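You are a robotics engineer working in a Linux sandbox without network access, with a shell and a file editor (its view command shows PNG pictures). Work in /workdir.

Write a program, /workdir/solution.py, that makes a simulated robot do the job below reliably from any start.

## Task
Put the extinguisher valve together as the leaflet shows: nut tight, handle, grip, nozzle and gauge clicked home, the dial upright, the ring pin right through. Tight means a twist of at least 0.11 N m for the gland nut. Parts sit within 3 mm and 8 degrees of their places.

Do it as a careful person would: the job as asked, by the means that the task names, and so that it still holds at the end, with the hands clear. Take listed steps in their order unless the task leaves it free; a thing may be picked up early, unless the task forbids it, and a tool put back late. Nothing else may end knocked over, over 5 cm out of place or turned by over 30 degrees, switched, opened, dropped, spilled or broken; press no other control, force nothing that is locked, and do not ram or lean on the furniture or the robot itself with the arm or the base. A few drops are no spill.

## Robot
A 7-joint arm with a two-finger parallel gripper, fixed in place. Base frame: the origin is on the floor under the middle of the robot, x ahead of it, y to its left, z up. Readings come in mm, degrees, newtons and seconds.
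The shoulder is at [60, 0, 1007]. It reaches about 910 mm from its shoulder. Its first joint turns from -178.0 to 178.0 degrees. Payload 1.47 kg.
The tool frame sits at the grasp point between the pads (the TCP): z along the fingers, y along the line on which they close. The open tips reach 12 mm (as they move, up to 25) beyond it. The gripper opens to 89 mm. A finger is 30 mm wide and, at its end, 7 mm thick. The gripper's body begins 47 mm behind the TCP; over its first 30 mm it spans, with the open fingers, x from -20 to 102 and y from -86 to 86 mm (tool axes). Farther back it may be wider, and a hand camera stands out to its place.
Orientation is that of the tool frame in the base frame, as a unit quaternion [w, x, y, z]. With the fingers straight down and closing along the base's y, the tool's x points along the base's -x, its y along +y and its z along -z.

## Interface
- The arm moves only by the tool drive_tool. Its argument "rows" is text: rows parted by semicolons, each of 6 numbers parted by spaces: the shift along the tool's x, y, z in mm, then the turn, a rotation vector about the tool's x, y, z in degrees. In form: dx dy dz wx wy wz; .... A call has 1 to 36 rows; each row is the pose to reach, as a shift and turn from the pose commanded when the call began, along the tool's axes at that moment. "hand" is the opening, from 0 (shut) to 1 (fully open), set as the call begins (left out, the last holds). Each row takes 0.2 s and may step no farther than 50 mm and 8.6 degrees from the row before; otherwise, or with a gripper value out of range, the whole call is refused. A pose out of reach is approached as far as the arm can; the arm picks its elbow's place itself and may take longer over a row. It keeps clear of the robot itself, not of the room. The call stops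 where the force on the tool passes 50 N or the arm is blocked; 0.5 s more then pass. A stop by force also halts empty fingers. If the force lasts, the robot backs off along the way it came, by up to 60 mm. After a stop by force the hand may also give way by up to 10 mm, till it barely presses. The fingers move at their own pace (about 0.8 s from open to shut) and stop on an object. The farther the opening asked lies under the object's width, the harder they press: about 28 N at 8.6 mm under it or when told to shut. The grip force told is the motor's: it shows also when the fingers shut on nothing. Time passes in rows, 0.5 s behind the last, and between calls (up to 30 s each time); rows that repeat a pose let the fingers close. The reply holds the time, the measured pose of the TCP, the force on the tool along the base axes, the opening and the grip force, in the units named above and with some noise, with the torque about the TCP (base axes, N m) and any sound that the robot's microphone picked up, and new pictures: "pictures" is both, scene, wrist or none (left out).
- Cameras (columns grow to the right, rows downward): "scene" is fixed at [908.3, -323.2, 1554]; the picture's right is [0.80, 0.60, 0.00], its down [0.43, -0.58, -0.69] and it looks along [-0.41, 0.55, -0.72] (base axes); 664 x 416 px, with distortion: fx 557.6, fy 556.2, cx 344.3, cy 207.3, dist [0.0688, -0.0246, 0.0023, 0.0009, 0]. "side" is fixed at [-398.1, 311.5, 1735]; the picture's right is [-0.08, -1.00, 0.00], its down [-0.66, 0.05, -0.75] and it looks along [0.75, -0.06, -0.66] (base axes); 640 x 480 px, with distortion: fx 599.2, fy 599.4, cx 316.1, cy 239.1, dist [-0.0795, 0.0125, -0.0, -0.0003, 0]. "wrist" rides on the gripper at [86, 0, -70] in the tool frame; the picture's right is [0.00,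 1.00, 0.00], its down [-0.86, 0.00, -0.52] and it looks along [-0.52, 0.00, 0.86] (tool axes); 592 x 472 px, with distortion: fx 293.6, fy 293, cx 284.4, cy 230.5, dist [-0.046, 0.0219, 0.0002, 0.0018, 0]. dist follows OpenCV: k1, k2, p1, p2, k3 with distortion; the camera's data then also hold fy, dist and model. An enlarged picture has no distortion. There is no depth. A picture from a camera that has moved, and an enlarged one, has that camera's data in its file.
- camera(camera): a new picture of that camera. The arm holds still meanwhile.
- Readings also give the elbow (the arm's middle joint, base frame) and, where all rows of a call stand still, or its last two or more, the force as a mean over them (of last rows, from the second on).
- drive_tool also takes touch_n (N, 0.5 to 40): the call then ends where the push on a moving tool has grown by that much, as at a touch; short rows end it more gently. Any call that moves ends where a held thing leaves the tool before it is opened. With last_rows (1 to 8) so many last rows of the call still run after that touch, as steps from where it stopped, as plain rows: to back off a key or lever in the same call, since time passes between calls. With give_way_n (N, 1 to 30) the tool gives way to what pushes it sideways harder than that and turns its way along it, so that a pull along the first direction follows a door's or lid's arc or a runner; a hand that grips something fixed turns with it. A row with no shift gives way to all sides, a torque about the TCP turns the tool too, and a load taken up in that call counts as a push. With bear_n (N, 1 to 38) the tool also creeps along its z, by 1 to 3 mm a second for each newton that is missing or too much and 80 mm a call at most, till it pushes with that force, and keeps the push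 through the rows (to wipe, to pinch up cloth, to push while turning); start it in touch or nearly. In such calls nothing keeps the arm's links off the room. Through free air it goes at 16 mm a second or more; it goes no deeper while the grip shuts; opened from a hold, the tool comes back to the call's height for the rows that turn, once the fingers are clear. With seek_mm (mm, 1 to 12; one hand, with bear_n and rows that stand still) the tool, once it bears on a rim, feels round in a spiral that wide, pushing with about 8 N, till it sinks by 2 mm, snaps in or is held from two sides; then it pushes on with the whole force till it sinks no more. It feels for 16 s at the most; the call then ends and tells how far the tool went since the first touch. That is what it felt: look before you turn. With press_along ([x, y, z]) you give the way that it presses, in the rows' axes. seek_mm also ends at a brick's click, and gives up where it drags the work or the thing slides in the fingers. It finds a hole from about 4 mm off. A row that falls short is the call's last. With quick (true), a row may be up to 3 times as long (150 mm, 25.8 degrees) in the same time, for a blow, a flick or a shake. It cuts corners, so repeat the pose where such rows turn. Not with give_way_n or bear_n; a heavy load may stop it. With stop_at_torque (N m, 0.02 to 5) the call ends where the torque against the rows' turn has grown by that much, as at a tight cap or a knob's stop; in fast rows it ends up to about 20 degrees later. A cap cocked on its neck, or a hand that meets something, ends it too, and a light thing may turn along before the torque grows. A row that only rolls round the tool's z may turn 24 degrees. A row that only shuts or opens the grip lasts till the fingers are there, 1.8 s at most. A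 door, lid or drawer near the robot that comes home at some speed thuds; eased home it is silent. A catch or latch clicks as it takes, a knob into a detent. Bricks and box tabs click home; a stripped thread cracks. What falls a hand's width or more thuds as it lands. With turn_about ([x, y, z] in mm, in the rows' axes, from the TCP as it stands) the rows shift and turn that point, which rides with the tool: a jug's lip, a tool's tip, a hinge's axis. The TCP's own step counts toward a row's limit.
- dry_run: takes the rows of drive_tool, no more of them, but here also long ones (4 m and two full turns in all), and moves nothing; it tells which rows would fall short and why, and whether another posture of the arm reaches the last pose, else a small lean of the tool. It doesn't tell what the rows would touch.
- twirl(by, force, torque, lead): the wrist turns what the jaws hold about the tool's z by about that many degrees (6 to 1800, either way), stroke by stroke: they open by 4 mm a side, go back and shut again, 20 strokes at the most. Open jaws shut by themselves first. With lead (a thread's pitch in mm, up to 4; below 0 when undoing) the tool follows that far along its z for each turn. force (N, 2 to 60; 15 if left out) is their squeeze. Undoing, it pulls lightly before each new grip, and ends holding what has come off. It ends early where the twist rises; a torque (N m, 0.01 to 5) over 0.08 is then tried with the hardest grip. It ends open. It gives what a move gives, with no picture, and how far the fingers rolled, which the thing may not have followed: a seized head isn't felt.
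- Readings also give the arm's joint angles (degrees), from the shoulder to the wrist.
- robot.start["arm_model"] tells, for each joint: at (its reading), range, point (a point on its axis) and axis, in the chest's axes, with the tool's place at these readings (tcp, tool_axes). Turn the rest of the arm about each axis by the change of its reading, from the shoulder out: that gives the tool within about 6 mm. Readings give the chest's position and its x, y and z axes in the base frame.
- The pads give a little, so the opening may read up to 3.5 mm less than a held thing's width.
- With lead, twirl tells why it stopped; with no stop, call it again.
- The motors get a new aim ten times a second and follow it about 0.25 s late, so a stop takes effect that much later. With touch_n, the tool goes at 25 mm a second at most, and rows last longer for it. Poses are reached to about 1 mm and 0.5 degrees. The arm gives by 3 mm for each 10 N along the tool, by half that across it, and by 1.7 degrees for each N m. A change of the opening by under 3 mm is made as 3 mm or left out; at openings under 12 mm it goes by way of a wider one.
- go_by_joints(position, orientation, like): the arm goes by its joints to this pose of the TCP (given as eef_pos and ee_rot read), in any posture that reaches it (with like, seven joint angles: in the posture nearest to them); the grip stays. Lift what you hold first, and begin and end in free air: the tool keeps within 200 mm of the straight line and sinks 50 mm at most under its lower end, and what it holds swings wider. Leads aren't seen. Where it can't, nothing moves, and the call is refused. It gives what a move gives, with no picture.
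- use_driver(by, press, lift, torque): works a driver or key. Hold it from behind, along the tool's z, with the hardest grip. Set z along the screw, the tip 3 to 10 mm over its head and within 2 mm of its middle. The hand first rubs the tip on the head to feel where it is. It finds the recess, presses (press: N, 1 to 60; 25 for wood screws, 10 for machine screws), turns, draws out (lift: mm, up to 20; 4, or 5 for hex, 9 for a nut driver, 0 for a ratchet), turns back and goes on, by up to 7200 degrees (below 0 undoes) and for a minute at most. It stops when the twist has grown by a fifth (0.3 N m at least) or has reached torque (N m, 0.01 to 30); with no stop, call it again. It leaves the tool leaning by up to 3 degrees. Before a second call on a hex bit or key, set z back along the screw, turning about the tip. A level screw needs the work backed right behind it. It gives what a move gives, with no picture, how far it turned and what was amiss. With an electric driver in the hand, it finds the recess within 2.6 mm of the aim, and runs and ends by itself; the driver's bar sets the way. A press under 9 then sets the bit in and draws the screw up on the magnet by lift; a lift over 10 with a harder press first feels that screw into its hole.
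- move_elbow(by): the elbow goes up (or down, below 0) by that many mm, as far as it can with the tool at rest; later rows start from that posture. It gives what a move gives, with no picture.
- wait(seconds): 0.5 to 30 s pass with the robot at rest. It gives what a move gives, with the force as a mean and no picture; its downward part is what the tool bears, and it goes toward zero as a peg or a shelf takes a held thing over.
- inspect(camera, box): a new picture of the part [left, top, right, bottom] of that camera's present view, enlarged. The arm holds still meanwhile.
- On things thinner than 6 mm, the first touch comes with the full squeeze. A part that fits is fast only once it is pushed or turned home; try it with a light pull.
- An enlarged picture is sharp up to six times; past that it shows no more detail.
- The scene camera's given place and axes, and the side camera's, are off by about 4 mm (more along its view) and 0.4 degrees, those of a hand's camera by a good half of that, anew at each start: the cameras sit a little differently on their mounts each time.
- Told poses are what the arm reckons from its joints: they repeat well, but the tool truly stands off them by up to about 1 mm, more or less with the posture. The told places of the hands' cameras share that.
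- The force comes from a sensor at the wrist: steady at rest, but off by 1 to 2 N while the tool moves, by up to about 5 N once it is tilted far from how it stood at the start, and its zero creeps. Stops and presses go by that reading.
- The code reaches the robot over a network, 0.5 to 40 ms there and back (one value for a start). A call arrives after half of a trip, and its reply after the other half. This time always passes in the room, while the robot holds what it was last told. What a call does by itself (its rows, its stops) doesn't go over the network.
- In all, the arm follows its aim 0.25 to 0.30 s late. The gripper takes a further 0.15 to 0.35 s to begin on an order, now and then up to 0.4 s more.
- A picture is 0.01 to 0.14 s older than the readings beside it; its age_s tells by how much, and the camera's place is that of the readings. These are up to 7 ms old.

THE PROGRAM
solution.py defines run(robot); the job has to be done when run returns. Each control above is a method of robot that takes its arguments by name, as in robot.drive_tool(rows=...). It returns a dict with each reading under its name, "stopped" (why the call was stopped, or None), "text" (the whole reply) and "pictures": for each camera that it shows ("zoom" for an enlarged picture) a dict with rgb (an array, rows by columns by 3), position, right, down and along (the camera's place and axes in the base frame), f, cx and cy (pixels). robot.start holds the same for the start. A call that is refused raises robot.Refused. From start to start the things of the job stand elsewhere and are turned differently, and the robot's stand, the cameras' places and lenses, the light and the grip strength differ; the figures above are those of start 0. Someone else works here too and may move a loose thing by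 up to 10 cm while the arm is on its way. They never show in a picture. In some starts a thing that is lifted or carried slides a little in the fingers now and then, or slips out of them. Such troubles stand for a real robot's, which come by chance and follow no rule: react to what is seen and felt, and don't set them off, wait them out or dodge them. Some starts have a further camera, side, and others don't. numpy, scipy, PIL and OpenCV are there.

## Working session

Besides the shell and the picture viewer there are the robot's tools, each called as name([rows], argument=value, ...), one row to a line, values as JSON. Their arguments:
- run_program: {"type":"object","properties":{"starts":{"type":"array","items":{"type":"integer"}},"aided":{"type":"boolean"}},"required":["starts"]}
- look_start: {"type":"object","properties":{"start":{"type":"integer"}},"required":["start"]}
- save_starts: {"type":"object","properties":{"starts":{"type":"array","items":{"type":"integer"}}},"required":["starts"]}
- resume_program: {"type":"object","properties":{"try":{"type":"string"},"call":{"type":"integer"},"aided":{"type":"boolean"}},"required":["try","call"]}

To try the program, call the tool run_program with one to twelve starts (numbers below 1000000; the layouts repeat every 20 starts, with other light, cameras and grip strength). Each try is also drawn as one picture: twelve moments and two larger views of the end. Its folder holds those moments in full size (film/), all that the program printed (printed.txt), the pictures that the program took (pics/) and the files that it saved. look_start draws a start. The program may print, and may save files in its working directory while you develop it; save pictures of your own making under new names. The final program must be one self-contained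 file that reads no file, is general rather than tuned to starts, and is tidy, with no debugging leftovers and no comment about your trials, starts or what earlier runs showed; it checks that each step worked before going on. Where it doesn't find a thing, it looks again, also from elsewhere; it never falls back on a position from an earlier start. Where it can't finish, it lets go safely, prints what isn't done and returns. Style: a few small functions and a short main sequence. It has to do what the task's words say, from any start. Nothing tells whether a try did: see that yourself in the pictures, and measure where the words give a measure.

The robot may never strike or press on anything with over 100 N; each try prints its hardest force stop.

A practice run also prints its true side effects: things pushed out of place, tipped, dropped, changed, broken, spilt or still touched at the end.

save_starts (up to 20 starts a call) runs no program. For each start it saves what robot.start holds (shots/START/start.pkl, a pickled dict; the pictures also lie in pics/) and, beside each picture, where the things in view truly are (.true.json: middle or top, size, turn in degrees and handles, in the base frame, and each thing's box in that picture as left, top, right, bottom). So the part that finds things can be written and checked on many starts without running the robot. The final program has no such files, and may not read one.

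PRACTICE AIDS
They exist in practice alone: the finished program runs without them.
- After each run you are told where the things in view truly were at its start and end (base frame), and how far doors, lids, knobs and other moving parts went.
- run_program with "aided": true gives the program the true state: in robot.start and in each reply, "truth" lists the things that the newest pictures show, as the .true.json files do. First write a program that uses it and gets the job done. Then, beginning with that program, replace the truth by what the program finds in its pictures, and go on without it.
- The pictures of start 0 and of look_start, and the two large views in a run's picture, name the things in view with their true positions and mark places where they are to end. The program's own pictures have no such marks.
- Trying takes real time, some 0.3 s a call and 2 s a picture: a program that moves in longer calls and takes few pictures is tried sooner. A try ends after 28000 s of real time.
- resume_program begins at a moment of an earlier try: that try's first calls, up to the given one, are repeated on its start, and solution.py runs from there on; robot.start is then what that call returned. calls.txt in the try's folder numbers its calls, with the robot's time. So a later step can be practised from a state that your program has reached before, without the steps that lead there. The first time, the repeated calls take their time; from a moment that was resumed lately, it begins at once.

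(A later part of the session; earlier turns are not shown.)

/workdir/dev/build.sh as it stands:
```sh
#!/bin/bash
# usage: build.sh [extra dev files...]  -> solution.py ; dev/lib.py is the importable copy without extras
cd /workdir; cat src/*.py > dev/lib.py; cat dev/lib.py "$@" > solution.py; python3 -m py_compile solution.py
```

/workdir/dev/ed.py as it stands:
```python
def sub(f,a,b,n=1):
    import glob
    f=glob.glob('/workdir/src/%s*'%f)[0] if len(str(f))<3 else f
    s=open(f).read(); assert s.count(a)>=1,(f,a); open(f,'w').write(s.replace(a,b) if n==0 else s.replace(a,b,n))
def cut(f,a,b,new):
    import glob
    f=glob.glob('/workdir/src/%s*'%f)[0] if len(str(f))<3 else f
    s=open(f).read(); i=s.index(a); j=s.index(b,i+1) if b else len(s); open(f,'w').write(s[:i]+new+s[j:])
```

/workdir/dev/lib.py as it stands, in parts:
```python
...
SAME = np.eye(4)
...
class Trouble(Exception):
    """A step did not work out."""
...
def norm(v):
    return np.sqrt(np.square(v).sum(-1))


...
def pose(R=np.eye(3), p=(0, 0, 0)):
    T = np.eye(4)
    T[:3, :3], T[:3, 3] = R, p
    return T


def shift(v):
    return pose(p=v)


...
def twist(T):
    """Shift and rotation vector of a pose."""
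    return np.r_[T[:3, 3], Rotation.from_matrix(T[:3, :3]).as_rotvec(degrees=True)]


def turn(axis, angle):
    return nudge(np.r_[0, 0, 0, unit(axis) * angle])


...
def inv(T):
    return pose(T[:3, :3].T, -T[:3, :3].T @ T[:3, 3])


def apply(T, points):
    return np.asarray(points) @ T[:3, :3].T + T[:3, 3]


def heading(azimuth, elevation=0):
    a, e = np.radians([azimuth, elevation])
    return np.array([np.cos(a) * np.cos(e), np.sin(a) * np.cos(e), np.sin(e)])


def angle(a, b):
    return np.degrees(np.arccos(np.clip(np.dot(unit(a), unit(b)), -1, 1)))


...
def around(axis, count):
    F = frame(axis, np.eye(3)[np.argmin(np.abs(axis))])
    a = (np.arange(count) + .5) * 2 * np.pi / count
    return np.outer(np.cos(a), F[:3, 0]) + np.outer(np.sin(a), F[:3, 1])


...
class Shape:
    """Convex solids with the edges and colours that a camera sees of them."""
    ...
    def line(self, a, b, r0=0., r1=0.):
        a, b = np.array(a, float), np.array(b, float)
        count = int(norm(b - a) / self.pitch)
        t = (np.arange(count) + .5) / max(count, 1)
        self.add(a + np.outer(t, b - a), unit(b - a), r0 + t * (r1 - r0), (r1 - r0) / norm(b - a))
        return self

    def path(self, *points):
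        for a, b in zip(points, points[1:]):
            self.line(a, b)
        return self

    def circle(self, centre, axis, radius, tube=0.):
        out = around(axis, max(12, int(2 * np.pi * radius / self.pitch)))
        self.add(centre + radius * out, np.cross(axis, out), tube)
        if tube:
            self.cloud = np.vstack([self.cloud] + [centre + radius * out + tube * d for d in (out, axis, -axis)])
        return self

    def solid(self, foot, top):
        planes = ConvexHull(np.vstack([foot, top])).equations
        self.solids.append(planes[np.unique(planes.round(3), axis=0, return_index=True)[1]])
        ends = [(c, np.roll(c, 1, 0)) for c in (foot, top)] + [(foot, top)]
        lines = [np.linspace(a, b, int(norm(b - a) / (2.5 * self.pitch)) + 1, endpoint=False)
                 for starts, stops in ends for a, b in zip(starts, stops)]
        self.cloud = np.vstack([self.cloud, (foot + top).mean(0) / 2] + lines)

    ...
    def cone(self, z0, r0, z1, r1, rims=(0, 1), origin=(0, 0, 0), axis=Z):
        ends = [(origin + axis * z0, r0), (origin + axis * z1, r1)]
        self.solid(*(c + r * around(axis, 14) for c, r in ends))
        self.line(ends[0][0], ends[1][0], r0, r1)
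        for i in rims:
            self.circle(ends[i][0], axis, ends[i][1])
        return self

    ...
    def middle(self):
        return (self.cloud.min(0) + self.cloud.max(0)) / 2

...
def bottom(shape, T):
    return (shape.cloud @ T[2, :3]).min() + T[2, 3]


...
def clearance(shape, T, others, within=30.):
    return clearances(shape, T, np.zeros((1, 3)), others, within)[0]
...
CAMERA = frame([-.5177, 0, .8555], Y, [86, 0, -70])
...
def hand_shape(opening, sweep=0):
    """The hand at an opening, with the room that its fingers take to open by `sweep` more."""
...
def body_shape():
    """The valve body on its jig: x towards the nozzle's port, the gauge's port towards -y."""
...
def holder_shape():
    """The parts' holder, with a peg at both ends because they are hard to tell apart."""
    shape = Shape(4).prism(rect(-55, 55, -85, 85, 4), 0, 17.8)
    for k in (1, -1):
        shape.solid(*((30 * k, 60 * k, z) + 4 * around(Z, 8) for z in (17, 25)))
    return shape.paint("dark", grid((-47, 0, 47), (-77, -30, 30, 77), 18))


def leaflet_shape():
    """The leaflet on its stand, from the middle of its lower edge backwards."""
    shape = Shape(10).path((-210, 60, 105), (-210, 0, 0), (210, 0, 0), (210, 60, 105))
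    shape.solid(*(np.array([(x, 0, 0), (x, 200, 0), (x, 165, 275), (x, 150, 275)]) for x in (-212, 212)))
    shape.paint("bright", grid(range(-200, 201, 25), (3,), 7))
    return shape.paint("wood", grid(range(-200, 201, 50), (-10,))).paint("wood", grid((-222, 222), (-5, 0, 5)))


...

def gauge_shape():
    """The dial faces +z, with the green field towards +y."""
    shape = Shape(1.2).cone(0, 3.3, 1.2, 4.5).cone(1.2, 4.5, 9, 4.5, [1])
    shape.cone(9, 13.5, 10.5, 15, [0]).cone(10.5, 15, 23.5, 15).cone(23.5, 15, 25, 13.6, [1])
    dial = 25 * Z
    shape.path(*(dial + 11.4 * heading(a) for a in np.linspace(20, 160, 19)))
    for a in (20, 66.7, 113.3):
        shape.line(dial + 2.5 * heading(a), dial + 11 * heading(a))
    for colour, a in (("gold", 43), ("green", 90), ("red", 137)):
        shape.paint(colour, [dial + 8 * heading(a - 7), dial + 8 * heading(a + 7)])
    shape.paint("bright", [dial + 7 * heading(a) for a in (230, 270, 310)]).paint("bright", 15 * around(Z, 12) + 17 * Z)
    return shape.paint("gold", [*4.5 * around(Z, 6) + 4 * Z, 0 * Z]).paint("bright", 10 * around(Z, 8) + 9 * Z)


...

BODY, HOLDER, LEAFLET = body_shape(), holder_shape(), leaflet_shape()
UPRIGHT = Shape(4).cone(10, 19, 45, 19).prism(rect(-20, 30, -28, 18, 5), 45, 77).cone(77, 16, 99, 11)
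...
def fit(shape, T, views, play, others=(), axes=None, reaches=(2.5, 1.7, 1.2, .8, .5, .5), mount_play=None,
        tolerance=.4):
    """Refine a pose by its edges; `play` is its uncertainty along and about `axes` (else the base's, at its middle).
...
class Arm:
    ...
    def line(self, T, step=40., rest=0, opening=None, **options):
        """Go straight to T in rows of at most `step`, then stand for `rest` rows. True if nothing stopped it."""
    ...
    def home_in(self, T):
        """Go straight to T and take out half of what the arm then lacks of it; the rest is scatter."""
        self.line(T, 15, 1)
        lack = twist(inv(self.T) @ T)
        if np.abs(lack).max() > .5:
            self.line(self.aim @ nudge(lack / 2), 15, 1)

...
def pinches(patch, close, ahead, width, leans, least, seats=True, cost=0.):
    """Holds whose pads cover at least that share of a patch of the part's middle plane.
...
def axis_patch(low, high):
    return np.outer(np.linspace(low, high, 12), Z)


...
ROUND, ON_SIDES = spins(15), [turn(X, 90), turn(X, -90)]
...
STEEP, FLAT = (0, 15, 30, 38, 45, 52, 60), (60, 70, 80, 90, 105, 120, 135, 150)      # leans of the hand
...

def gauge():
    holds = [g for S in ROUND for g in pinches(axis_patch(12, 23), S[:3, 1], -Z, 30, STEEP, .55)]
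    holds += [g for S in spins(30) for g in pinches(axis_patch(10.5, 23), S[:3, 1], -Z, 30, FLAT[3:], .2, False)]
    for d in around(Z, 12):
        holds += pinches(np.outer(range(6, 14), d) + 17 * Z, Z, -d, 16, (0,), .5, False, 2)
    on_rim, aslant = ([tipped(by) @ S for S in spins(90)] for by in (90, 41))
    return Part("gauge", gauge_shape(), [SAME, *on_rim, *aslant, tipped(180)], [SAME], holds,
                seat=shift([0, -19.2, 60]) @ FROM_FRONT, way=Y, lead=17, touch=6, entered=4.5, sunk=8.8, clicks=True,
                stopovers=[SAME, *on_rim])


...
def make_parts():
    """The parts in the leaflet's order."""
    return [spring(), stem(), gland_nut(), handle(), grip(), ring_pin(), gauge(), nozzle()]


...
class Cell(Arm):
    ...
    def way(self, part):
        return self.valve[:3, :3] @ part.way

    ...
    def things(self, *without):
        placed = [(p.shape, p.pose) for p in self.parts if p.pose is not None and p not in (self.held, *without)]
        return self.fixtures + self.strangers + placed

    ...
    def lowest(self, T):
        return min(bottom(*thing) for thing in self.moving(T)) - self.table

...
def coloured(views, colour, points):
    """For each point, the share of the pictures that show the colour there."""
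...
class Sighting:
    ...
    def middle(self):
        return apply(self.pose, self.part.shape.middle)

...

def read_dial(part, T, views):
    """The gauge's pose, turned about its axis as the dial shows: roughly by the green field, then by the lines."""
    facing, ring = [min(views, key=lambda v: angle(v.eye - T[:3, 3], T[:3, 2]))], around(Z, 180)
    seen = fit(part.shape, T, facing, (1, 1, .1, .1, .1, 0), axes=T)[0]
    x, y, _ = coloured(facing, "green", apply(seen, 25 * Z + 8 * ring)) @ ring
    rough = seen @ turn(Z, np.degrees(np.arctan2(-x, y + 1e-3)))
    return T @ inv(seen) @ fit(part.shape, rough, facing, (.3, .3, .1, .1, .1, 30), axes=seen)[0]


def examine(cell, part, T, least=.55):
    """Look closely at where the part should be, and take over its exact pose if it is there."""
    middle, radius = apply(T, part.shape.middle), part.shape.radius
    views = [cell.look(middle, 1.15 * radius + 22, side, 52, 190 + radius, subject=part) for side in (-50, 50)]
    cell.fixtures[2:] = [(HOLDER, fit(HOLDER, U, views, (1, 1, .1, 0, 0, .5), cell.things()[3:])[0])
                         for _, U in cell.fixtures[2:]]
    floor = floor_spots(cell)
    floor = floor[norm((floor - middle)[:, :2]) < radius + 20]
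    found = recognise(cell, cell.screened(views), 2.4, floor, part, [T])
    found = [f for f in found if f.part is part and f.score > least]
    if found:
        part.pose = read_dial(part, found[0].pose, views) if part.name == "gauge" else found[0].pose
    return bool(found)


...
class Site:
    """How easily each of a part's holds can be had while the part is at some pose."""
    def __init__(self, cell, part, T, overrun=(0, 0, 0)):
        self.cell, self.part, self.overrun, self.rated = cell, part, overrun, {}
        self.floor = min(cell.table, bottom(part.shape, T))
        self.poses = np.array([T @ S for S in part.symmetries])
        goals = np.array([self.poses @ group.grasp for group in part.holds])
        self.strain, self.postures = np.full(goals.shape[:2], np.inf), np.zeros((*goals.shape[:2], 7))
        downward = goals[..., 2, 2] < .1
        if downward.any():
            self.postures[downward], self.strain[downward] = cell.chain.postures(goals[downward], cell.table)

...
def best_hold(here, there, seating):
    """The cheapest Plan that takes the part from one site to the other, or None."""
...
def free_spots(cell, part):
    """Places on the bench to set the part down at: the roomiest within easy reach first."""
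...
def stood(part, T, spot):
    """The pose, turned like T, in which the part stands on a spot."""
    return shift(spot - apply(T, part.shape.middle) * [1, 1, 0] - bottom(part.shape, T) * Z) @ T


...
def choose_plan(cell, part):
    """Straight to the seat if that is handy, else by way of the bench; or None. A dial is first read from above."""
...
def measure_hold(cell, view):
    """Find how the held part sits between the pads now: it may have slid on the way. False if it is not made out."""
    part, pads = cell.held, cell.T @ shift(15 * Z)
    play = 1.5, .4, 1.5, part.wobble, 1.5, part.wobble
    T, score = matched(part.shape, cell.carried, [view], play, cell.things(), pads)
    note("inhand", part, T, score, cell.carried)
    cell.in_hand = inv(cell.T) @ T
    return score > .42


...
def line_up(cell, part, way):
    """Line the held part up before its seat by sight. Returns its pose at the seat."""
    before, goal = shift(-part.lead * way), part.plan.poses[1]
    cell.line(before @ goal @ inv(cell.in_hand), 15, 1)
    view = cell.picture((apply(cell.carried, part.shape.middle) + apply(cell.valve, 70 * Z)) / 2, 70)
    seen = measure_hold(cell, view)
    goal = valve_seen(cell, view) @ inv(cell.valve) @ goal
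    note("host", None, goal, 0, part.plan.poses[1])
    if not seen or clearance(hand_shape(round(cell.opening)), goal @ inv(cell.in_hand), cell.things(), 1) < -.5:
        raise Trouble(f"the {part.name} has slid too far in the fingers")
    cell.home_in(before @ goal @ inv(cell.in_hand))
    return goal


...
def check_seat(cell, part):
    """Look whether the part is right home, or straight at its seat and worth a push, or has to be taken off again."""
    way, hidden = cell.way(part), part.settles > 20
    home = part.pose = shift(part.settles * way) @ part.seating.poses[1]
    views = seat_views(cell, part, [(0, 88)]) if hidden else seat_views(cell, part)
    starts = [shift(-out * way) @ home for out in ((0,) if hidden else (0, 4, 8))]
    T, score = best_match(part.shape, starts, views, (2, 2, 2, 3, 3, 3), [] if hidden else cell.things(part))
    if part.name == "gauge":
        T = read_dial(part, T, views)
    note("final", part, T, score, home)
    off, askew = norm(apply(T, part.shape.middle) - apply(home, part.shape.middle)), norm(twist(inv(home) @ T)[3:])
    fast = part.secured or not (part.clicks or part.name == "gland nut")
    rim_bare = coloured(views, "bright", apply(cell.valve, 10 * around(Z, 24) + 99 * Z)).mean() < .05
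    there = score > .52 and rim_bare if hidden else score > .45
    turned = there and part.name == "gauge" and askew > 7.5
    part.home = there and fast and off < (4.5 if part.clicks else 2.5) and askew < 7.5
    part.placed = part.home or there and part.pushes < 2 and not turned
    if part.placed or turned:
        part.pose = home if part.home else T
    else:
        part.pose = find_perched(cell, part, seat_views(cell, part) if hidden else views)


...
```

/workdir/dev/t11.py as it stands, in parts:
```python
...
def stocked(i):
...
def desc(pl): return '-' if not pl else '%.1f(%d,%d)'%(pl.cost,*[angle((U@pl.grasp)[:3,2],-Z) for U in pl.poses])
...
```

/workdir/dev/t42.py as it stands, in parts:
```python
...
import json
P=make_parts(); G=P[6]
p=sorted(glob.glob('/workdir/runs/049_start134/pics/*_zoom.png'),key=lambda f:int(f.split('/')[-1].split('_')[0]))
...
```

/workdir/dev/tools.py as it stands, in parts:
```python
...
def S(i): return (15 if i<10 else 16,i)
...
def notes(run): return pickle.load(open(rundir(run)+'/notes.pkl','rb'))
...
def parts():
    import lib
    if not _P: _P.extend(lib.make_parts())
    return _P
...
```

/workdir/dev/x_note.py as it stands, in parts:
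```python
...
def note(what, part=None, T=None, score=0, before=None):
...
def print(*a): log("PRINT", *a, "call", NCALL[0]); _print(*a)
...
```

```bash
cd /workdir; cat > dev/t44.py <<'EOF'
"""t44.py: gauge seating plans with a cost for holds that hide the dial"""
from t11 import *
def viewang(g): 
    return angle((g@CAMERA)[:3,3]-25*Z,Z)
for i in range(20):
    o='%2d'%i
    for extra in (0,2,4,50):
        cell=stocked(i)
        for p in cell.parts[:6]: p.pose=cell.valve@shift(p.settles*p.way)@p.seat;p.home=True
        p=cell.parts[6]
        if p.pose[2,2]<.9: o+=' lying'; p.pose=stood(p,SAME,free_spots(cell,p)[0])
        for g in p.holds:
            if g.seats: g.costs=g.costs+extra*np.array([viewang(g.grasp@shift(s))>66 for s in g.shifts])
        pl=choose_plan(cell,p)
        low=bottom(hand_shape(30),pl.poses[1]@pl.grasp)-cell.table
        o+=' | %s %s v%d low %d'%('seat' if pl.seating else 'STOP',desc(pl),viewang(pl.grasp),low)
    print(o,flush=True)
EOF
time dev/py dev/t44.py
```

```text
 0 | seat 2.1(14,77) v61 low 17 | seat 2.1(14,77) v61 low 17 | seat 2.1(14,77) v61 low 17 | seat 2.1(14,77) v61 low 17
 1 | seat 2.3(38,80) v8 low 3 | seat 2.3(38,80) v8 low 3 | seat 2.3(38,80) v8 low 3 | seat 2.3(38,80) v8 low 3
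 2 | seat 2.5(15,77) v61 low 17 | seat 2.5(15,77) v61 low 17 | seat 2.5(15,77) v61 low 17 | seat 2.5(15,77) v61 low 17
 3 | seat 3.3(30,69) v17 low 8 | seat 3.3(30,69) v17 low 8 | seat 3.3(30,69) v17 low 8 | seat 3.3(30,69) v17 low 8
 4 | seat 4.2(44,69) v91 low 16 | seat 4.2(44,69) v1 low 16 | seat 4.2(44,69) v1 low 16 | seat 4.2(44,69) v1 low 16
 5 | seat 2.3(29,75) v75 low 8 | seat 2.3(29,75) v18 low 8 | seat 2.3(29,75) v18 low 8 | seat 2.3(29,75) v18 low 8
 6 | seat 4.2(45,79) v90 low 4 | seat 4.2(45,79) v2 low 4 | seat 4.2(45,79) v2 low 4 | seat 4.2(45,79) v2 low 4
 7 | seat 2.4(37,80) v83 low 3 | seat 2.4(37,80) v8 low 3 | seat 2.4(37,80) v8 low 3 | seat 2.4(37,80) v8 low 3
 8 | seat 6.2(45,79) v2 low 4 | seat 6.2(45,79) v2 low 4 | seat 6.2(45,79) v2 low 4 | seat 6.2(45,79) v2 low 4
 9 | seat 3.4(44,79) v2 low 4 | seat 3.4(44,79) v2 low 4 | seat 3.4(44,79) v2 low 4 | seat 3.4(44,79) v2 low 4
10 | seat 2.5(38,80) v8 low 3 | seat 2.5(38,80) v8 low 3 | seat 2.5(38,80) v8 low 3 | seat 2.5(38,80) v8 low 3
11 | seat 4.0(38,80) v83 low 3 | seat 4.0(38,80) v8 low 3 | seat 4.0(38,80) v8 low 3 | seat 4.0(38,80) v8 low 3
12 | seat 2.4(37,57) v83 low 28 | seat 2.4(37,57) v10 low 16 | seat 2.4(37,57) v10 low 16 | seat 2.4(37,57) v10 low 16
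13 lying | seat 1.9(15,79) v61 low 9 lying | seat 1.9(15,79) v61 low 9 lying | seat 1.9(15,79) v61 low 9 lying | seat 1.9(15,79) v61 low 9
14 | seat 5.0(15,79) v58 low 7 | seat 5.0(15,79) v58 low 7 | seat 5.0(15,79) v58 low 7 | seat 5.0(15,79) v58 low 7
15 | seat 3.8(51,56) v5 low 30 | seat 3.8(51,56) v5 low 30 | seat 3.8(51,56) v5 low 30 | seat 3.8(51,56) v5 low 30
16 | seat 2.4(28,69) v75 low 21 | seat 2.4(28,69) v17 low 8 | seat 2.4(28,69) v17 low 8 | seat 2.4(28,69) v17 low 8
17 | seat 3.5(29,75) v74 low 7 | seat 3.6(29,75) v18 low 7 | seat 3.6(29,75) v18 low 7 | seat 3.6(29,75) v18 low 7
18 | seat 4.0(14,75) v61 low 16 | seat 4.0(14,75) v61 low 16 | seat 4.0(14,75) v61 low 16 | seat 4.0(14,75) v61 low 16
19 | seat 2.4(13,77) v61 low 17 | seat 2.4(13,77) v61 low 17 | seat 2.4(13,77) v61 low 17 | seat 2.4(13,77) v61 low 17
real	2m37.171s
user	2m36.147s
sys	0m0.895s
```

```bash
cd /workdir; cat > /tmp/ed1.py <<'EOF'
from ed import *
sub(2,'''def gauge_shape():
    """The dial faces +z, with the green field towards +y."""
    shape = Shape(1.2).cone(0, 3.3, 1.2, 4.5).cone(1.2, 4.5, 9, 4.5, [1])
    shape.cone(9, 13.5, 10.5, 15, [0]).cone(10.5, 15, 23.5, 15).cone(23.5, 15, 25, 13.6, [1])
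    dial = 25 * Z
    shape.path(*(dial + 11.4 * heading(a) for a in np.linspace(20, 160, 19)))
''','''def dial_shape():
    """The lines on the gauge's face, from its middle. They tell its turn even where the case is placed a little off."""
    shape = Shape(.8).path(*(11.4 * heading(a) for a in np.linspace(20, 160, 29))).circle(-1.55 * Y, Z, 1.85)
    shape.solid(*(9 * around(Z, 8) - depth * Z for depth in (5, 1)))
    for a in np.linspace(20, 160, 4):
        shape.line(1.5 * heading(a), 11 * heading(a))
    return shape


def gauge_shape():
    """The dial faces +z, with the green field towards +y."""
    shape = Shape(1.2).cone(0, 3.3, 1.2, 4.5).cone(1.2, 4.5, 9, 4.5, [1])
    shape.cone(9, 13.5, 10.5, 15, [0]).cone(10.5, 15, 23.5, 15).cone(23.5, 15, 25, 13.6, [1])
    dial = 25 * Z
    shape.path(*(dial + 11.4 * heading(a) for a in np.linspace(20, 160, 19)))
''')
sub(2,'BODY, HOLDER, LEAFLET = body_shape(), holder_shape(), leaflet_shape()','BODY, HOLDER, LEAFLET, DIAL = body_shape(), holder_shape(), leaflet_shape(), dial_shape()')
cut(7,'def read_dial(','def examine(','''def read_dial(part, T, views):
    """The part's pose, for the gauge turned about its axis as the dial shows: by its green field, then by its lines."""
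    view, ring = min(views, key=lambda v: angle(v.eye - T[:3, 3], T[:3, 2])), around(Z, 180)
    if part.name != "gauge" or angle(view.eye - T[:3, 3], T[:3, 2]) > 68:
        return T
    face = fit(part.shape, T, [view], (1, 1, .1, .1, .1, 0), axes=T)[0] @ shift(25 * Z)
    x, y, _ = coloured([view], "green", apply(face, 8 * ring)) @ ring
    fits = [fit(DIAL, face @ turn(Z, a), [view], (1, 1, .1, .1, .1, 30), axes=face, reaches=(2, 1.5, 1, .7, .5, .4),
                tolerance=.25) for a in (np.degrees(np.arctan2(-x, y + 1e-3)), 0, -10, 10)]
    seen, score = max(fits, key=lambda f: f[1])
    note("dial %.1f (%.2f)" % (twist(inv(face) @ seen)[5], score))
    return T @ turn(Z, twist(inv(face) @ seen)[5]) if score > .5 else T


''')
sub(7,'part.pose = read_dial(part, found[0].pose, views) if part.name == "gauge" else found[0].pose','part.pose = read_dial(part, found[0].pose, views)')
sub(9,'''    if part.name == "gauge":
        T = read_dial(part, T, views)
''','''    T = read_dial(part, T, views)
''')
sub(9,'''    note("inhand", part, T, score, cell.carried)
    cell.in_hand = inv(cell.T) @ T
''','''    note("inhand", part, T, score, cell.carried)
    cell.in_hand = inv(cell.T) @ read_dial(part, T, [view])
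''')
sub(5,'''def gauge():
    holds = [g for S in ROUND for g in pinches(axis_patch(12, 23), S[:3, 1], -Z, 30, STEEP, .55)]
''','''def gauge():
    """It is seated only in holds that leave its dial in the camera's sight."""
    holds = [g for S in ROUND for g in pinches(axis_patch(12, 23), S[:3, 1], -Z, 30, STEEP, .55)]
    holds = [replace(g, seats=angle((g.grasp @ CAMERA)[:3, 3], Z) < 62) for g in holds]
''')
EOF
cp -r src /tmp/src_v5; dev/py /tmp/ed1.py && bash dev/build.sh dev/x_log.py dev/x_note.py; cat > /tmp/t.py <<'EOF'
from tools import *
from lib import *
G=make_parts()[6]
for g in G.holds[:14]: print(g.seats, '%.0f %.0f'%(angle((g.grasp@CAMERA)[:3,3],Z), angle(g.grasp[:3,2],-Z)), [int(angle((g.grasp@shift(s)@CAMERA)[:3,3],Z)) for s in g.shifts[[g.costs.argmin(),0,-1]]])
import re
for d in sorted(glob.glob('/workdir/runs/03[1568]_start*')):
    run=tuple(map(int,re.findall(r'(\d+)_start(\d+)',d)[0])); N=notes(run); o=[]
    for a,b in zip(N,N[1:]):
        if a['what']=='inhand' and b['what']=='host' and a['part']>=5:
            H=b['T']@inv(a['T'])@a['hand']; o.append('%d:%.0f'%(a['part'],bottom(hand_shape([4,30,19][a['part']-5]),H)-a['valve'][2,3]))
    print(run,*o)
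EOF
dev/py /tmp/t.py
```

```text
True 37 0 [40, 34, 43]
True 37 0 [40, 34, 43]
True 24 15 [26, 21, 30]
True 51 15 [53, 47, 57]
True 11 30 [13, 8, 16]
False 65 30 [67, 61, 71]
True 4 38 [6, 1, 9]
False 73 38 [74, 69, 79]
True 3 45 [0, 4, 3]
False 79 45 [81, 75, 86]
True 9 52 [6, 10, 3]
False 86 52 [88, 82, 92]
True 16 60 [13, 17, 10]
False 94 60 [96, 90, 101]
(31, 10) 5:66 6:4 7:53
(31, 11) 5:66 6:3 7:42
(31, 4) 5:65 6:5 7:48
(31, 6) 5:65 6:4 7:52
(31, 8) 5:66 6:4 7:50
(31, 9) 5:65 6:4 7:53
(35, 0)
(35, 16) 5:113 6:27 7:51
(35, 17)
(35, 2) 5:113 6:10 7:53
(35, 3) 5:114 6:12 7:50
(35, 5) 5:113 6:13 7:53
(36, 41) 5:65 6:12 7:43
(36, 47) 5:66 6:3 7:53
(36, 52) 5:66 6:29 7:52
(36, 53) 5:66 6:10 7:49
(36, 54) 5:65 6:9 7:51 7:53
(36, 58) 5:66 6:11 7:51
(38, 64) 5:65 6:17 7:48
```

```bash
cd /workdir; cat > /tmp/ed2.py <<'EOF'
from ed import *
sub(7,'''    view, ring = min(views, key=lambda v: angle(v.eye - T[:3, 3], T[:3, 2])), around(Z, 180)
    if part.name != "gauge" or angle(view.eye - T[:3, 3], T[:3, 2]) > 68:
        return T
''','''    slants = [angle(view.eye - apply(T, 25 * Z), T[:3, 2]) for view in views]
    if part.name != "gauge" or min(slants) > 68:
        return T
    view, ring = views[np.argmin(slants)], around(Z, 180)
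''')
sub(8,'self.floor = min(cell.table, bottom(part.shape, T))','self.floor = min(cell.table + 6, bottom(part.shape, T))')
sub(9,'''    if not seen or clearance(hand_shape(round(cell.opening)), goal @ inv(cell.in_hand), cell.things(), 1) < -.5:
        raise Trouble(f"the {part.name} has slid too far in the fingers")
    cell.home_in(before @ goal @ inv(cell.in_hand))
''','''    T = goal @ inv(cell.in_hand)
    if not seen or min(cell.lowest(T), clearance(hand_shape(round(cell.opening)), T, cell.things(), 1)) < -.5:
        raise Trouble(f"the {part.name} has slid too far in the fingers")
    cell.home_in(before @ T)
''')
EOF
dev/py /tmp/ed2.py && bash dev/build.sh dev/x_log.py dev/x_note.py; sed -i 's/for extra in (0,2,4,50):/for extra in (0,):/' dev/t44.py; time dev/py dev/t44.py
```

```text
 0 | seat 2.1(14,77) v61 low 17
 1 | seat 2.3(38,72) v10 low 12
 2 | seat 2.5(15,77) v61 low 17
 3 | seat 3.4(30,69) v15 low 11
 4 | seat 4.2(44,69) v1 low 16
 5 | seat 2.4(37,72) v10 low 12
 6 | seat 4.4(52,66) v5 low 19
 7 | seat 2.7(44,69) v2 low 16
 8 | STOP 4.7(14,15) v32 low 3
 9 | seat 4.8(44,69) v1 low 16
10 | seat 3.4(30,75) v17 low 9
11 | seat 4.5(51,66) v5 low 19
12 | seat 2.4(37,57) v10 low 16
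13 lying | seat 1.9(15,79) v61 low 9
14 | seat 5.2(15,79) v58 low 9
15 | seat 3.8(51,56) v5 low 30
16 | seat 2.4(28,75) v17 low 9
17 | seat 3.7(37,64) v9 low 19
18 | seat 4.0(14,75) v61 low 16
19 | seat 2.4(13,77) v61 low 17
real	0m43.429s
user	0m43.065s
sys	0m0.238s
```

```bash
cd /workdir; cat > /tmp/t.py <<'EOF'
from t11 import *
for i in (8,):
    cell=stocked(i)
    for p in cell.parts[:6]: p.pose=cell.valve@shift(p.settles*p.way)@p.seat;p.home=True
    p=cell.parts[6]
    print(apply(inv(cell.valve),p.pose[:3,3]), norm((p.pose[:3,3]-cell.chain.shoulder)[:2]))
    for m in (0,3,4,5,6):
        here,seat=Site(cell,p,p.pose),Site(cell,p,cell.valve@p.seat,1.5*p.clicks*cell.way(p)); seat.floor=cell.table+m
        pl=best_hold(here,seat,True); print(m,desc(pl), pl and bottom(hand_shape(30),pl.poses[1]@pl.grasp)-cell.table)
EOF
dev/py /tmp/t.py; dev/py dev/t39.py; dev/py dev/t42.py
```

```text
[165.06 107.36   0.14] 685.9068813292633
0 6.2(45,79) 4.380221236551847
3 6.9(45,79) 6.02773439903433
4 7.9(45,79) 6.66847266556772
5 9.3(45,79) 6.66847266556772
6 10.6(45,79) 6.66847266556772Traceback (most recent call last):
  File "/workdir/dev/t39.py", line 15, in <module>
    R=[read_dial(G,n['before']@turn(Z,e),views) for e in E]
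       ~~~~~~~~~^^^^^^^^^^^^^^^^^^^^^^^^^^^^^^^
  File "/workdir/dev/lib.py", line 1341, in read_dial
    note("dial %.1f (%.2f)" % (twist(inv(face) @ seen)[5], score))
    ^^^^
NameError: name 'note' is not defined. Did you mean: 'None'?
Traceback (most recent call last):
  File "/workdir/dev/t42.py", line 25, in <module>
    v=view(k); U,s=find(B,v); R=read_dial(G,U,[v]); print(k,'%.2f'%s,'view %d'%angle(v.eye-apply(U,25*Z),U[:3,2]),'yaw %.1f'%hd(R)); tile(U,v)
                                ~~~~~~~~~^^^^^^^^^
  File "/workdir/dev/lib.py", line 1341, in read_dial
    note("dial %.1f (%.2f)" % (twist(inv(face) @ seen)[5], score))
    ^^^^
NameError: name 'note' is not defined. Did you mean: 'None'?
```

```bash
cd /workdir; dev/py -c "
from ed import *
sub(8,'cell.table + 6, bottom','cell.table + 4, bottom')"; bash dev/build.sh dev/x_log.py dev/x_note.py; cat dev/build.sh; sed -i 's/^G=make_parts()\[6\]$/G=make_parts()[6]; lib.note=lambda *a:None/' dev/t39.py dev/t41.py; sed -i 's/^P=make_parts(); G=P\[6\]$/P=make_parts(); G=P[6]; import lib; lib.note=lambda *a:print(*a,end=" ")/' dev/t42.py; dev/py dev/t39.py; dev/py dev/t42.py
```

```text
#!/bin/bash
# usage: build.sh [extra dev files...]  -> solution.py ; dev/lib.py is the importable copy without extras
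cd /workdir; cat src/*.py > dev/lib.py; cat dev/lib.py "$@" > solution.py; python3 -m py_compile solution.py
(31, 10) bench 0.8..0.8 moved 0.00 seat ['3.2..3.3', '2.6..2.7', '3.1..3.2']
(31, 11) bench 0.7..0.9 moved 0.00 seat ['-1.5..-1.3', '-1.3..-1.1']
(31, 4) bench 0.6..0.7 moved 0.00 seat ['1.4..1.5', '1.4..1.5']
(31, 6) bench -0.3..-0.3 moved 0.00 seat ['-2.3..-2.3', '-1.9..-1.8', '-1.2..-1.1']
(31, 8) bench 0.4..0.5 moved 0.00 seat ['-1.0..-0.7', '-0.9..-0.7']
(31, 9) bench 0.2..0.4 moved 0.00 seat ['-1.2..-1.1', '-1.0..-0.9']
(35, 16) bench 0.0..0.1 moved 0.00 seat ['10.1..10.3', '10.4..10.4', '10.3..10.4']
(35, 2) bench 0.0..0.1 moved 0.00 seat ['-1.3..-1.1', '-1.1..-0.9', '-0.8..-0.7']
(35, 3) bench -0.3..-0.2 moved 0.00 seat ['15.3..15.5', '15.5..15.7']
(35, 5) bench 0.3..0.4 moved 0.00 seat ['-3.6..-3.6', '-3.7..-3.6', '-3.2..-3.1']
(36, 41) bench -0.2..0.0 moved 0.00 seat ['-1.6..-1.5', '-1.0..-0.9']
(36, 47) bench 0.5..0.6 moved 0.00 seat ['1.7..1.8', '1.1..1.4', '1.3..1.7']
(36, 52) bench -0.0..0.2 moved 0.00 seat ['3.7..4.3', '4.1..4.2']
(36, 53) bench -0.4..-0.2 moved 0.00 seat ['0.2..0.4', '0.1..0.2']
(36, 54) bench -0.6..-0.4 moved 0.00 seat ['3.8..4.0', '3.6..4.1']
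(36, 58) bench -0.2..-0.1 moved 0.00 seat ['-1.2..-1.1', '-1.1..-1.0']
(38, 64) bench 0.2..0.3 moved 0.00 seat ['3.0..3.1', '3.2..3.4']
dial -0.1 (1.00) 103 0.92 view 25 yaw -30.0
dial -0.1 (1.00) 104 0.97 view 25 yaw -30.1
dial -0.2 (1.00) 105 0.96 view 47 yaw -30.2
dial 7.0 (0.99) 106 0.77 view 58 [-3.9 -1.1 -1.   0.  -0.   7. ]
dial 8.7 (0.99) 107 0.80 view 50 [ 0.4  1.8 -4.3  0.   0.   8.7]
dial 8.0 (0.86) 108 0.80 view 52 [-0.6  1.3 -3.3  0.  -0.   8. ]
dial 8.7 (0.99) 124 0.81 view 51 [ 0.1  1.6 -4.5  0.   0.   8.7]
dial 7.9 (0.84) 125 0.78 view 52 [-0.6  1.3 -3.   0.  -0.   7.9]
```

```bash
cd /workdir; cat runs/049_start138/printed.txt; ls runs/049_start138; wc -l runs/049_start138/calls.txt; sed -n 1,5p runs/049_start138/calls.txt | cut -c1-300; grep -n -i "twirl\|stop\|refus\|short" runs/049_start138/calls.txt | cut -c1-220 | head -60
```

```text
the gland nut is no longer where it was; trying again
no free way was found; trying again
the hand was held up on its way; trying again
calls.txt
film
film.png
pics
printed.txt
solution.py
528 runs/049_start138/calls.txt
1 3.7 s go_by_joints
2 3.7 s inspect
3 5.4 s go_by_joints
4 6.3 s drive_tool
5 6.3 s inspect
197:197 366.3 s twirl
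198:198 403.2 s twirl
```

```bash
cd /workdir; bash dev/build.sh dev/x_log.py dev/x_note.py; dev/py dev/mock.py 8 13; grep -n "read_dial" src/*; awk 'length>120' src/*.py | wc -l
```

```text
8 11111111 235 calls 14s
13 11111111 313 calls 46s
src/7_find.py:200:def read_dial(part, T, views):
src/7_find.py:226:        part.pose = read_dial(part, found[0].pose, views)
src/9_job.py:56:    cell.in_hand = inv(cell.T) @ read_dial(part, T, [view])
src/9_job.py:253:    T = read_dial(part, T, views)
0
```

run_program(starts=[138,134,121,125,126,128,132], aided=true)

```text
start 138: the program ran to its end; ended at 974 s after 523 calls; force stops 0; side effects: none; picture: runs/051_start138/film.png
truly, at the start (base frame, mm): valve spring middle [355.0, -175.0, 762.0], turned -48.0 degrees; valve stem middle [353.0, -266.0, 772.0], turned -156.0 degrees; ring pin middle [446.0, -407.0, 791.0], turned -101.0 degrees; gland nut middle [305.0, -223.0, 758.0], turned 161.0 degrees; carrying handle middle [512.0, -134.0, 769.0], turned 104.0 degrees; squeeze grip middle [372.0, -67.0, 758.0], turned 164.0 degrees; pressure gauge middle [439.0, -539.0, 762.0], turned -86.0 degrees; nozzle middle [373.0, -455.0, 786.0], turned 79.0 degrees; valve parts holder middle [379.0, -425.0, 762.0], turned -101.0 degrees
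truly, at the end (base frame, mm): valve stem middle [437.0, -235.0, 851.0], turned -150.0 degrees; ring pin middle [426.0, -223.0, 870.0], turned -91.0 degrees; carrying handle middle [437.0, -202.0, 855.0], turned -90.0 degrees; squeeze grip middle [437.0, -205.0, 882.0], turned -90.0 degrees; pressure gauge middle [405.0, -235.0, 811.0], turned -90.0 degrees; nozzle middle [437.0, -284.0, 810.0], turned 6.0 degrees; valve parts holder middle [380.0, -425.0, 762.0], turned -101.0 degrees
the gland nut is no longer where it was; trying again
no free way was found; trying again
the hand was held up on its way; trying again

start 134: the program ran to its end; ended at 1075 s after 579 calls; force stops 0; side effects: none; picture: runs/051_start134/film.png
truly, at the start (base frame, mm): valve spring middle [496.0, 23.0, 762.0], turned -156.0 degrees; valve stem middle [537.0, 350.0, 772.0], turned -60.0 degrees; ring pin middle [577.0, 245.0, 791.0], turned -30.0 degrees; gland nut middle [389.0, 350.0, 758.0], turned 155.0 degrees; carrying handle middle [434.0, 451.0, 769.0], turned 114.0 degrees; squeeze grip middle [275.0, 321.0, 758.0], turned 29.0 degrees; pressure gauge middle [629.0, 212.0, 772.0], turned -30.0 degrees; nozzle middle [601.0, 27.0, 759.0], turned -49.0 degrees
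truly, at the end (base frame, mm): valve spring middle [476.0, 284.0, 826.0], turned -56.0 degrees; valve stem middle [476.0, 285.0, 851.0], turned -60.0 degrees; ring pin middle [459.0, 285.0, 870.0], turned -45.0 degrees; gland nut middle [475.0, 284.0, 848.0], turned 156.0 degrees; carrying handle middle [452.0, 307.0, 855.0], turned -45.0 degrees; squeeze grip middle [454.0, 306.0, 882.0], turned -45.0 degrees; pressure gauge middle [453.0, 262.0, 811.0], turned -45.0 degrees; nozzle middle [508.0, 248.0, 812.0], turned 56.0 degrees
the handle slipped out of the fingers; trying again
the nozzle has slid too far in the fingers; trying again

start 121: the program ran to its end; ended at 856 s after 446 calls; force stops 0; side effects: none; picture: runs/051_start121/film.png
truly, at the start (base frame, mm): valve spring middle [704.0, -18.0, 780.0], turned 93.0 degrees; valve stem middle [735.0, 194.0, 772.0], turned 18.0 degrees; ring pin middle [750.0, 78.0, 791.0], turned -46.0 degrees; gland nut middle [540.0, 121.0, 758.0], turned 66.0 degrees; carrying handle middle [563.0, 392.0, 769.0], turned -38.0 degrees; squeeze grip middle [440.0, 273.0, 758.0], turned -137.0 degrees; pressure gauge middle [851.0, 130.0, 762.0], turned -174.0 degrees; nozzle middle [747.0, -10.0, 786.0], turned 134.0 degrees
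truly, at the end (base frame, mm): valve spring middle [617.0, 214.0, 826.0], turned 70.0 degrees; valve stem middle [616.0, 214.0, 851.0], turned 37.0 degrees; ring pin middle [600.0, 214.0, 870.0], turned 135.0 degrees; gland nut middle [617.0, 214.0, 848.0], turned 97.0 degrees; carrying handle middle [594.0, 237.0, 855.0], turned -45.0 degrees; squeeze grip middle [595.0, 235.0, 882.0], turned -45.0 degrees; pressure gauge middle [594.0, 191.0, 811.0], turned -45.0 degrees; nozzle middle [651.0, 179.0, 811.0], turned -135.0 degrees

start 125: the program ran to its end; ended at 979 s after 522 calls; force stops 0; side effects: none; picture: runs/051_start125/film.png
truly, at the start (base frame, mm): valve spring middle [503.0, 62.0, 762.0], turned -178.0 degrees; valve stem middle [346.0, 274.0, 772.0], turned 18.0 degrees; ring pin middle [608.0, 216.0, 791.0], turned -43.0 degrees; gland nut middle [440.0, 176.0, 758.0], turned -122.0 degrees; carrying handle middle [390.0, 413.0, 769.0], turned -70.0 degrees; squeeze grip middle [270.0, 338.0, 758.0], turned -94.0 degrees; pressure gauge middle [725.0, 114.0, 762.0], turned 67.0 degrees; nozzle middle [673.0, 57.0, 759.0], turned -98.0 degrees; valve parts holder middle [588.0, 149.0, 762.0], turned -43.0 degrees; tap bonnet middle [716.0, 16.0, 759.0], turned 135.0 degrees
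truly, at the end (base frame, mm): valve spring middle [475.0, 285.0, 826.0], turned -58.0 degrees; valve stem middle [476.0, 284.0, 851.0], turned -12.0 degrees; ring pin middle [459.0, 285.0, 870.0], turned -46.0 degrees; gland nut middle [475.0, 284.0, 848.0], turned -77.0 degrees; carrying handle middle [452.0, 307.0, 855.0], turned -46.0 degrees; squeeze grip middle [454.0, 305.0, 882.0], turned -45.0 degrees; pressure gauge middle [453.0, 262.0, 811.0], turned -45.0 degrees; nozzle middle [509.0, 250.0, 811.0], turned 45.0 degrees; valve parts holder middle [588.0, 149.0, 763.0], turned -43.0 degrees; tap bonnet middle [716.0, 16.0, 759.0], turned 135.0 degrees
the handle is no longer where it was; trying again

start 126: the program ran to its end; ended at 779 s after 401 calls; force stops 0; side effects: none; picture: runs/051_start126/film.png
truly, at the start (base frame, mm): valve spring middle [334.0, 139.0, 762.0], turned 5.0 degrees; valve stem middle [658.0, 201.0, 772.0], turned -153.0 degrees; ring pin middle [552.0, 148.0, 791.0], turned -40.0 degrees; gland nut middle [432.0, 124.0, 758.0], turned -151.0 degrees; carrying handle middle [430.0, 399.0, 769.0], turned 168.0 degrees; squeeze grip middle [344.0, 223.0, 758.0], turned -21.0 degrees; pressure gauge middle [563.0, 243.0, 762.0], turned 158.0 degrees; nozzle middle [623.0, 24.0, 759.0], turned 164.0 degrees
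truly, at the end (base frame, mm): valve spring middle [440.0, 250.0, 826.0], turned 51.0 degrees; valve stem middle [439.0, 249.0, 851.0], turned -136.0 degrees; ring pin middle [423.0, 250.0, 870.0], turned -44.0 degrees; gland nut middle [440.0, 249.0, 848.0], turned -136.0 degrees; carrying handle middle [417.0, 272.0, 855.0], turned -45.0 degrees; squeeze grip middle [419.0, 270.0, 882.0], turned -45.0 degrees; pressure gauge middle [417.0, 226.0, 811.0], turned -45.0 degrees; nozzle middle [474.0, 214.0, 811.0], turned 47.0 degrees

start 128: the program ran to its end; ended at 1132 s after 590 calls; force stops 0; side effects: none; picture: runs/051_start128/film.png
truly, at the start (base frame, mm): valve spring middle [619.0, 224.0, 762.0], turned -170.0 degrees; valve stem middle [590.0, 54.0, 772.0], turned -176.0 degrees; ring pin middle [677.0, 57.0, 791.0], turned -45.0 degrees; gland nut middle [464.0, 63.0, 758.0], turned 144.0 degrees; carrying handle middle [447.0, 270.0, 769.0], turned -16.0 degrees; squeeze grip middle [359.0, 163.0, 758.0], turned -154.0 degrees; pressure gauge middle [739.0, 101.0, 762.0], turned -62.0 degrees; nozzle middle [722.0, -64.0, 759.0], turned -167.0 degrees; valve parts holder middle [655.0, -9.0, 762.0], turned -45.0 degrees
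truly, at the end (base frame, mm): valve spring middle [546.0, 144.0, 826.0], turned 118.0 degrees; valve stem middle [546.0, 143.0, 851.0], turned -151.0 degrees; ring pin middle [529.0, 144.0, 870.0], turned -45.0 degrees; gland nut middle [546.0, 143.0, 848.0], turned -140.0 degrees; carrying handle middle [523.0, 166.0, 855.0], turned -45.0 degrees; squeeze grip middle [525.0, 164.0, 882.0], turned -45.0 degrees; pressure gauge middle [523.0, 120.0, 811.0], turned -45.0 degrees; nozzle middle [580.0, 108.0, 811.0], turned 52.0 degrees; valve parts holder middle [656.0, -9.0, 763.0], turned -45.0 degrees
the gland nut slipped out of the fingers; trying again
the gland nut slipped out of the fingers; trying again
the handle slipped out of the fingers; trying again

start 132: the program ran to its end; ended at 1103 s after 541 calls; force stops 0; side effects: none; picture: runs/051_start132/film.png
truly, at the start (base frame, mm): valve spring middle [471.0, 189.0, 757.0], turned -45.0 degrees; valve stem middle [470.0, 165.0, 772.0], turned -97.0 degrees; ring pin middle [635.0, 185.0, 791.0], turned -47.0 degrees; gland nut middle [441.0, 98.0, 758.0], turned 35.0 degrees; carrying handle middle [418.0, 376.0, 769.0], turned 149.0 degrees; squeeze grip middle [365.0, 203.0, 758.0], turned -52.0 degrees; pressure gauge middle [770.0, 144.0, 762.0], turned 68.0 degrees; nozzle middle [624.0, 37.0, 759.0], turned -83.0 degrees
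truly, at the end (base frame, mm): valve spring middle [511.0, 250.0, 826.0], turned -47.0 degrees; valve stem middle [511.0, 249.0, 851.0], turned -82.0 degrees; ring pin middle [494.0, 250.0, 870.0], turned -45.0 degrees; gland nut middle [511.0, 249.0, 848.0], turned 64.0 degrees; carrying handle middle [488.0, 272.0, 855.0], turned -45.0 degrees; squeeze grip middle [489.0, 270.0, 882.0], turned -45.0 degrees; pressure gauge middle [488.0, 226.0, 811.0], turned -45.0 degrees; nozzle middle [545.0, 214.0, 811.0], turned -131.0 degrees
the handle is no longer where it was; trying again
the way to a hold is out of reach; trying again
```

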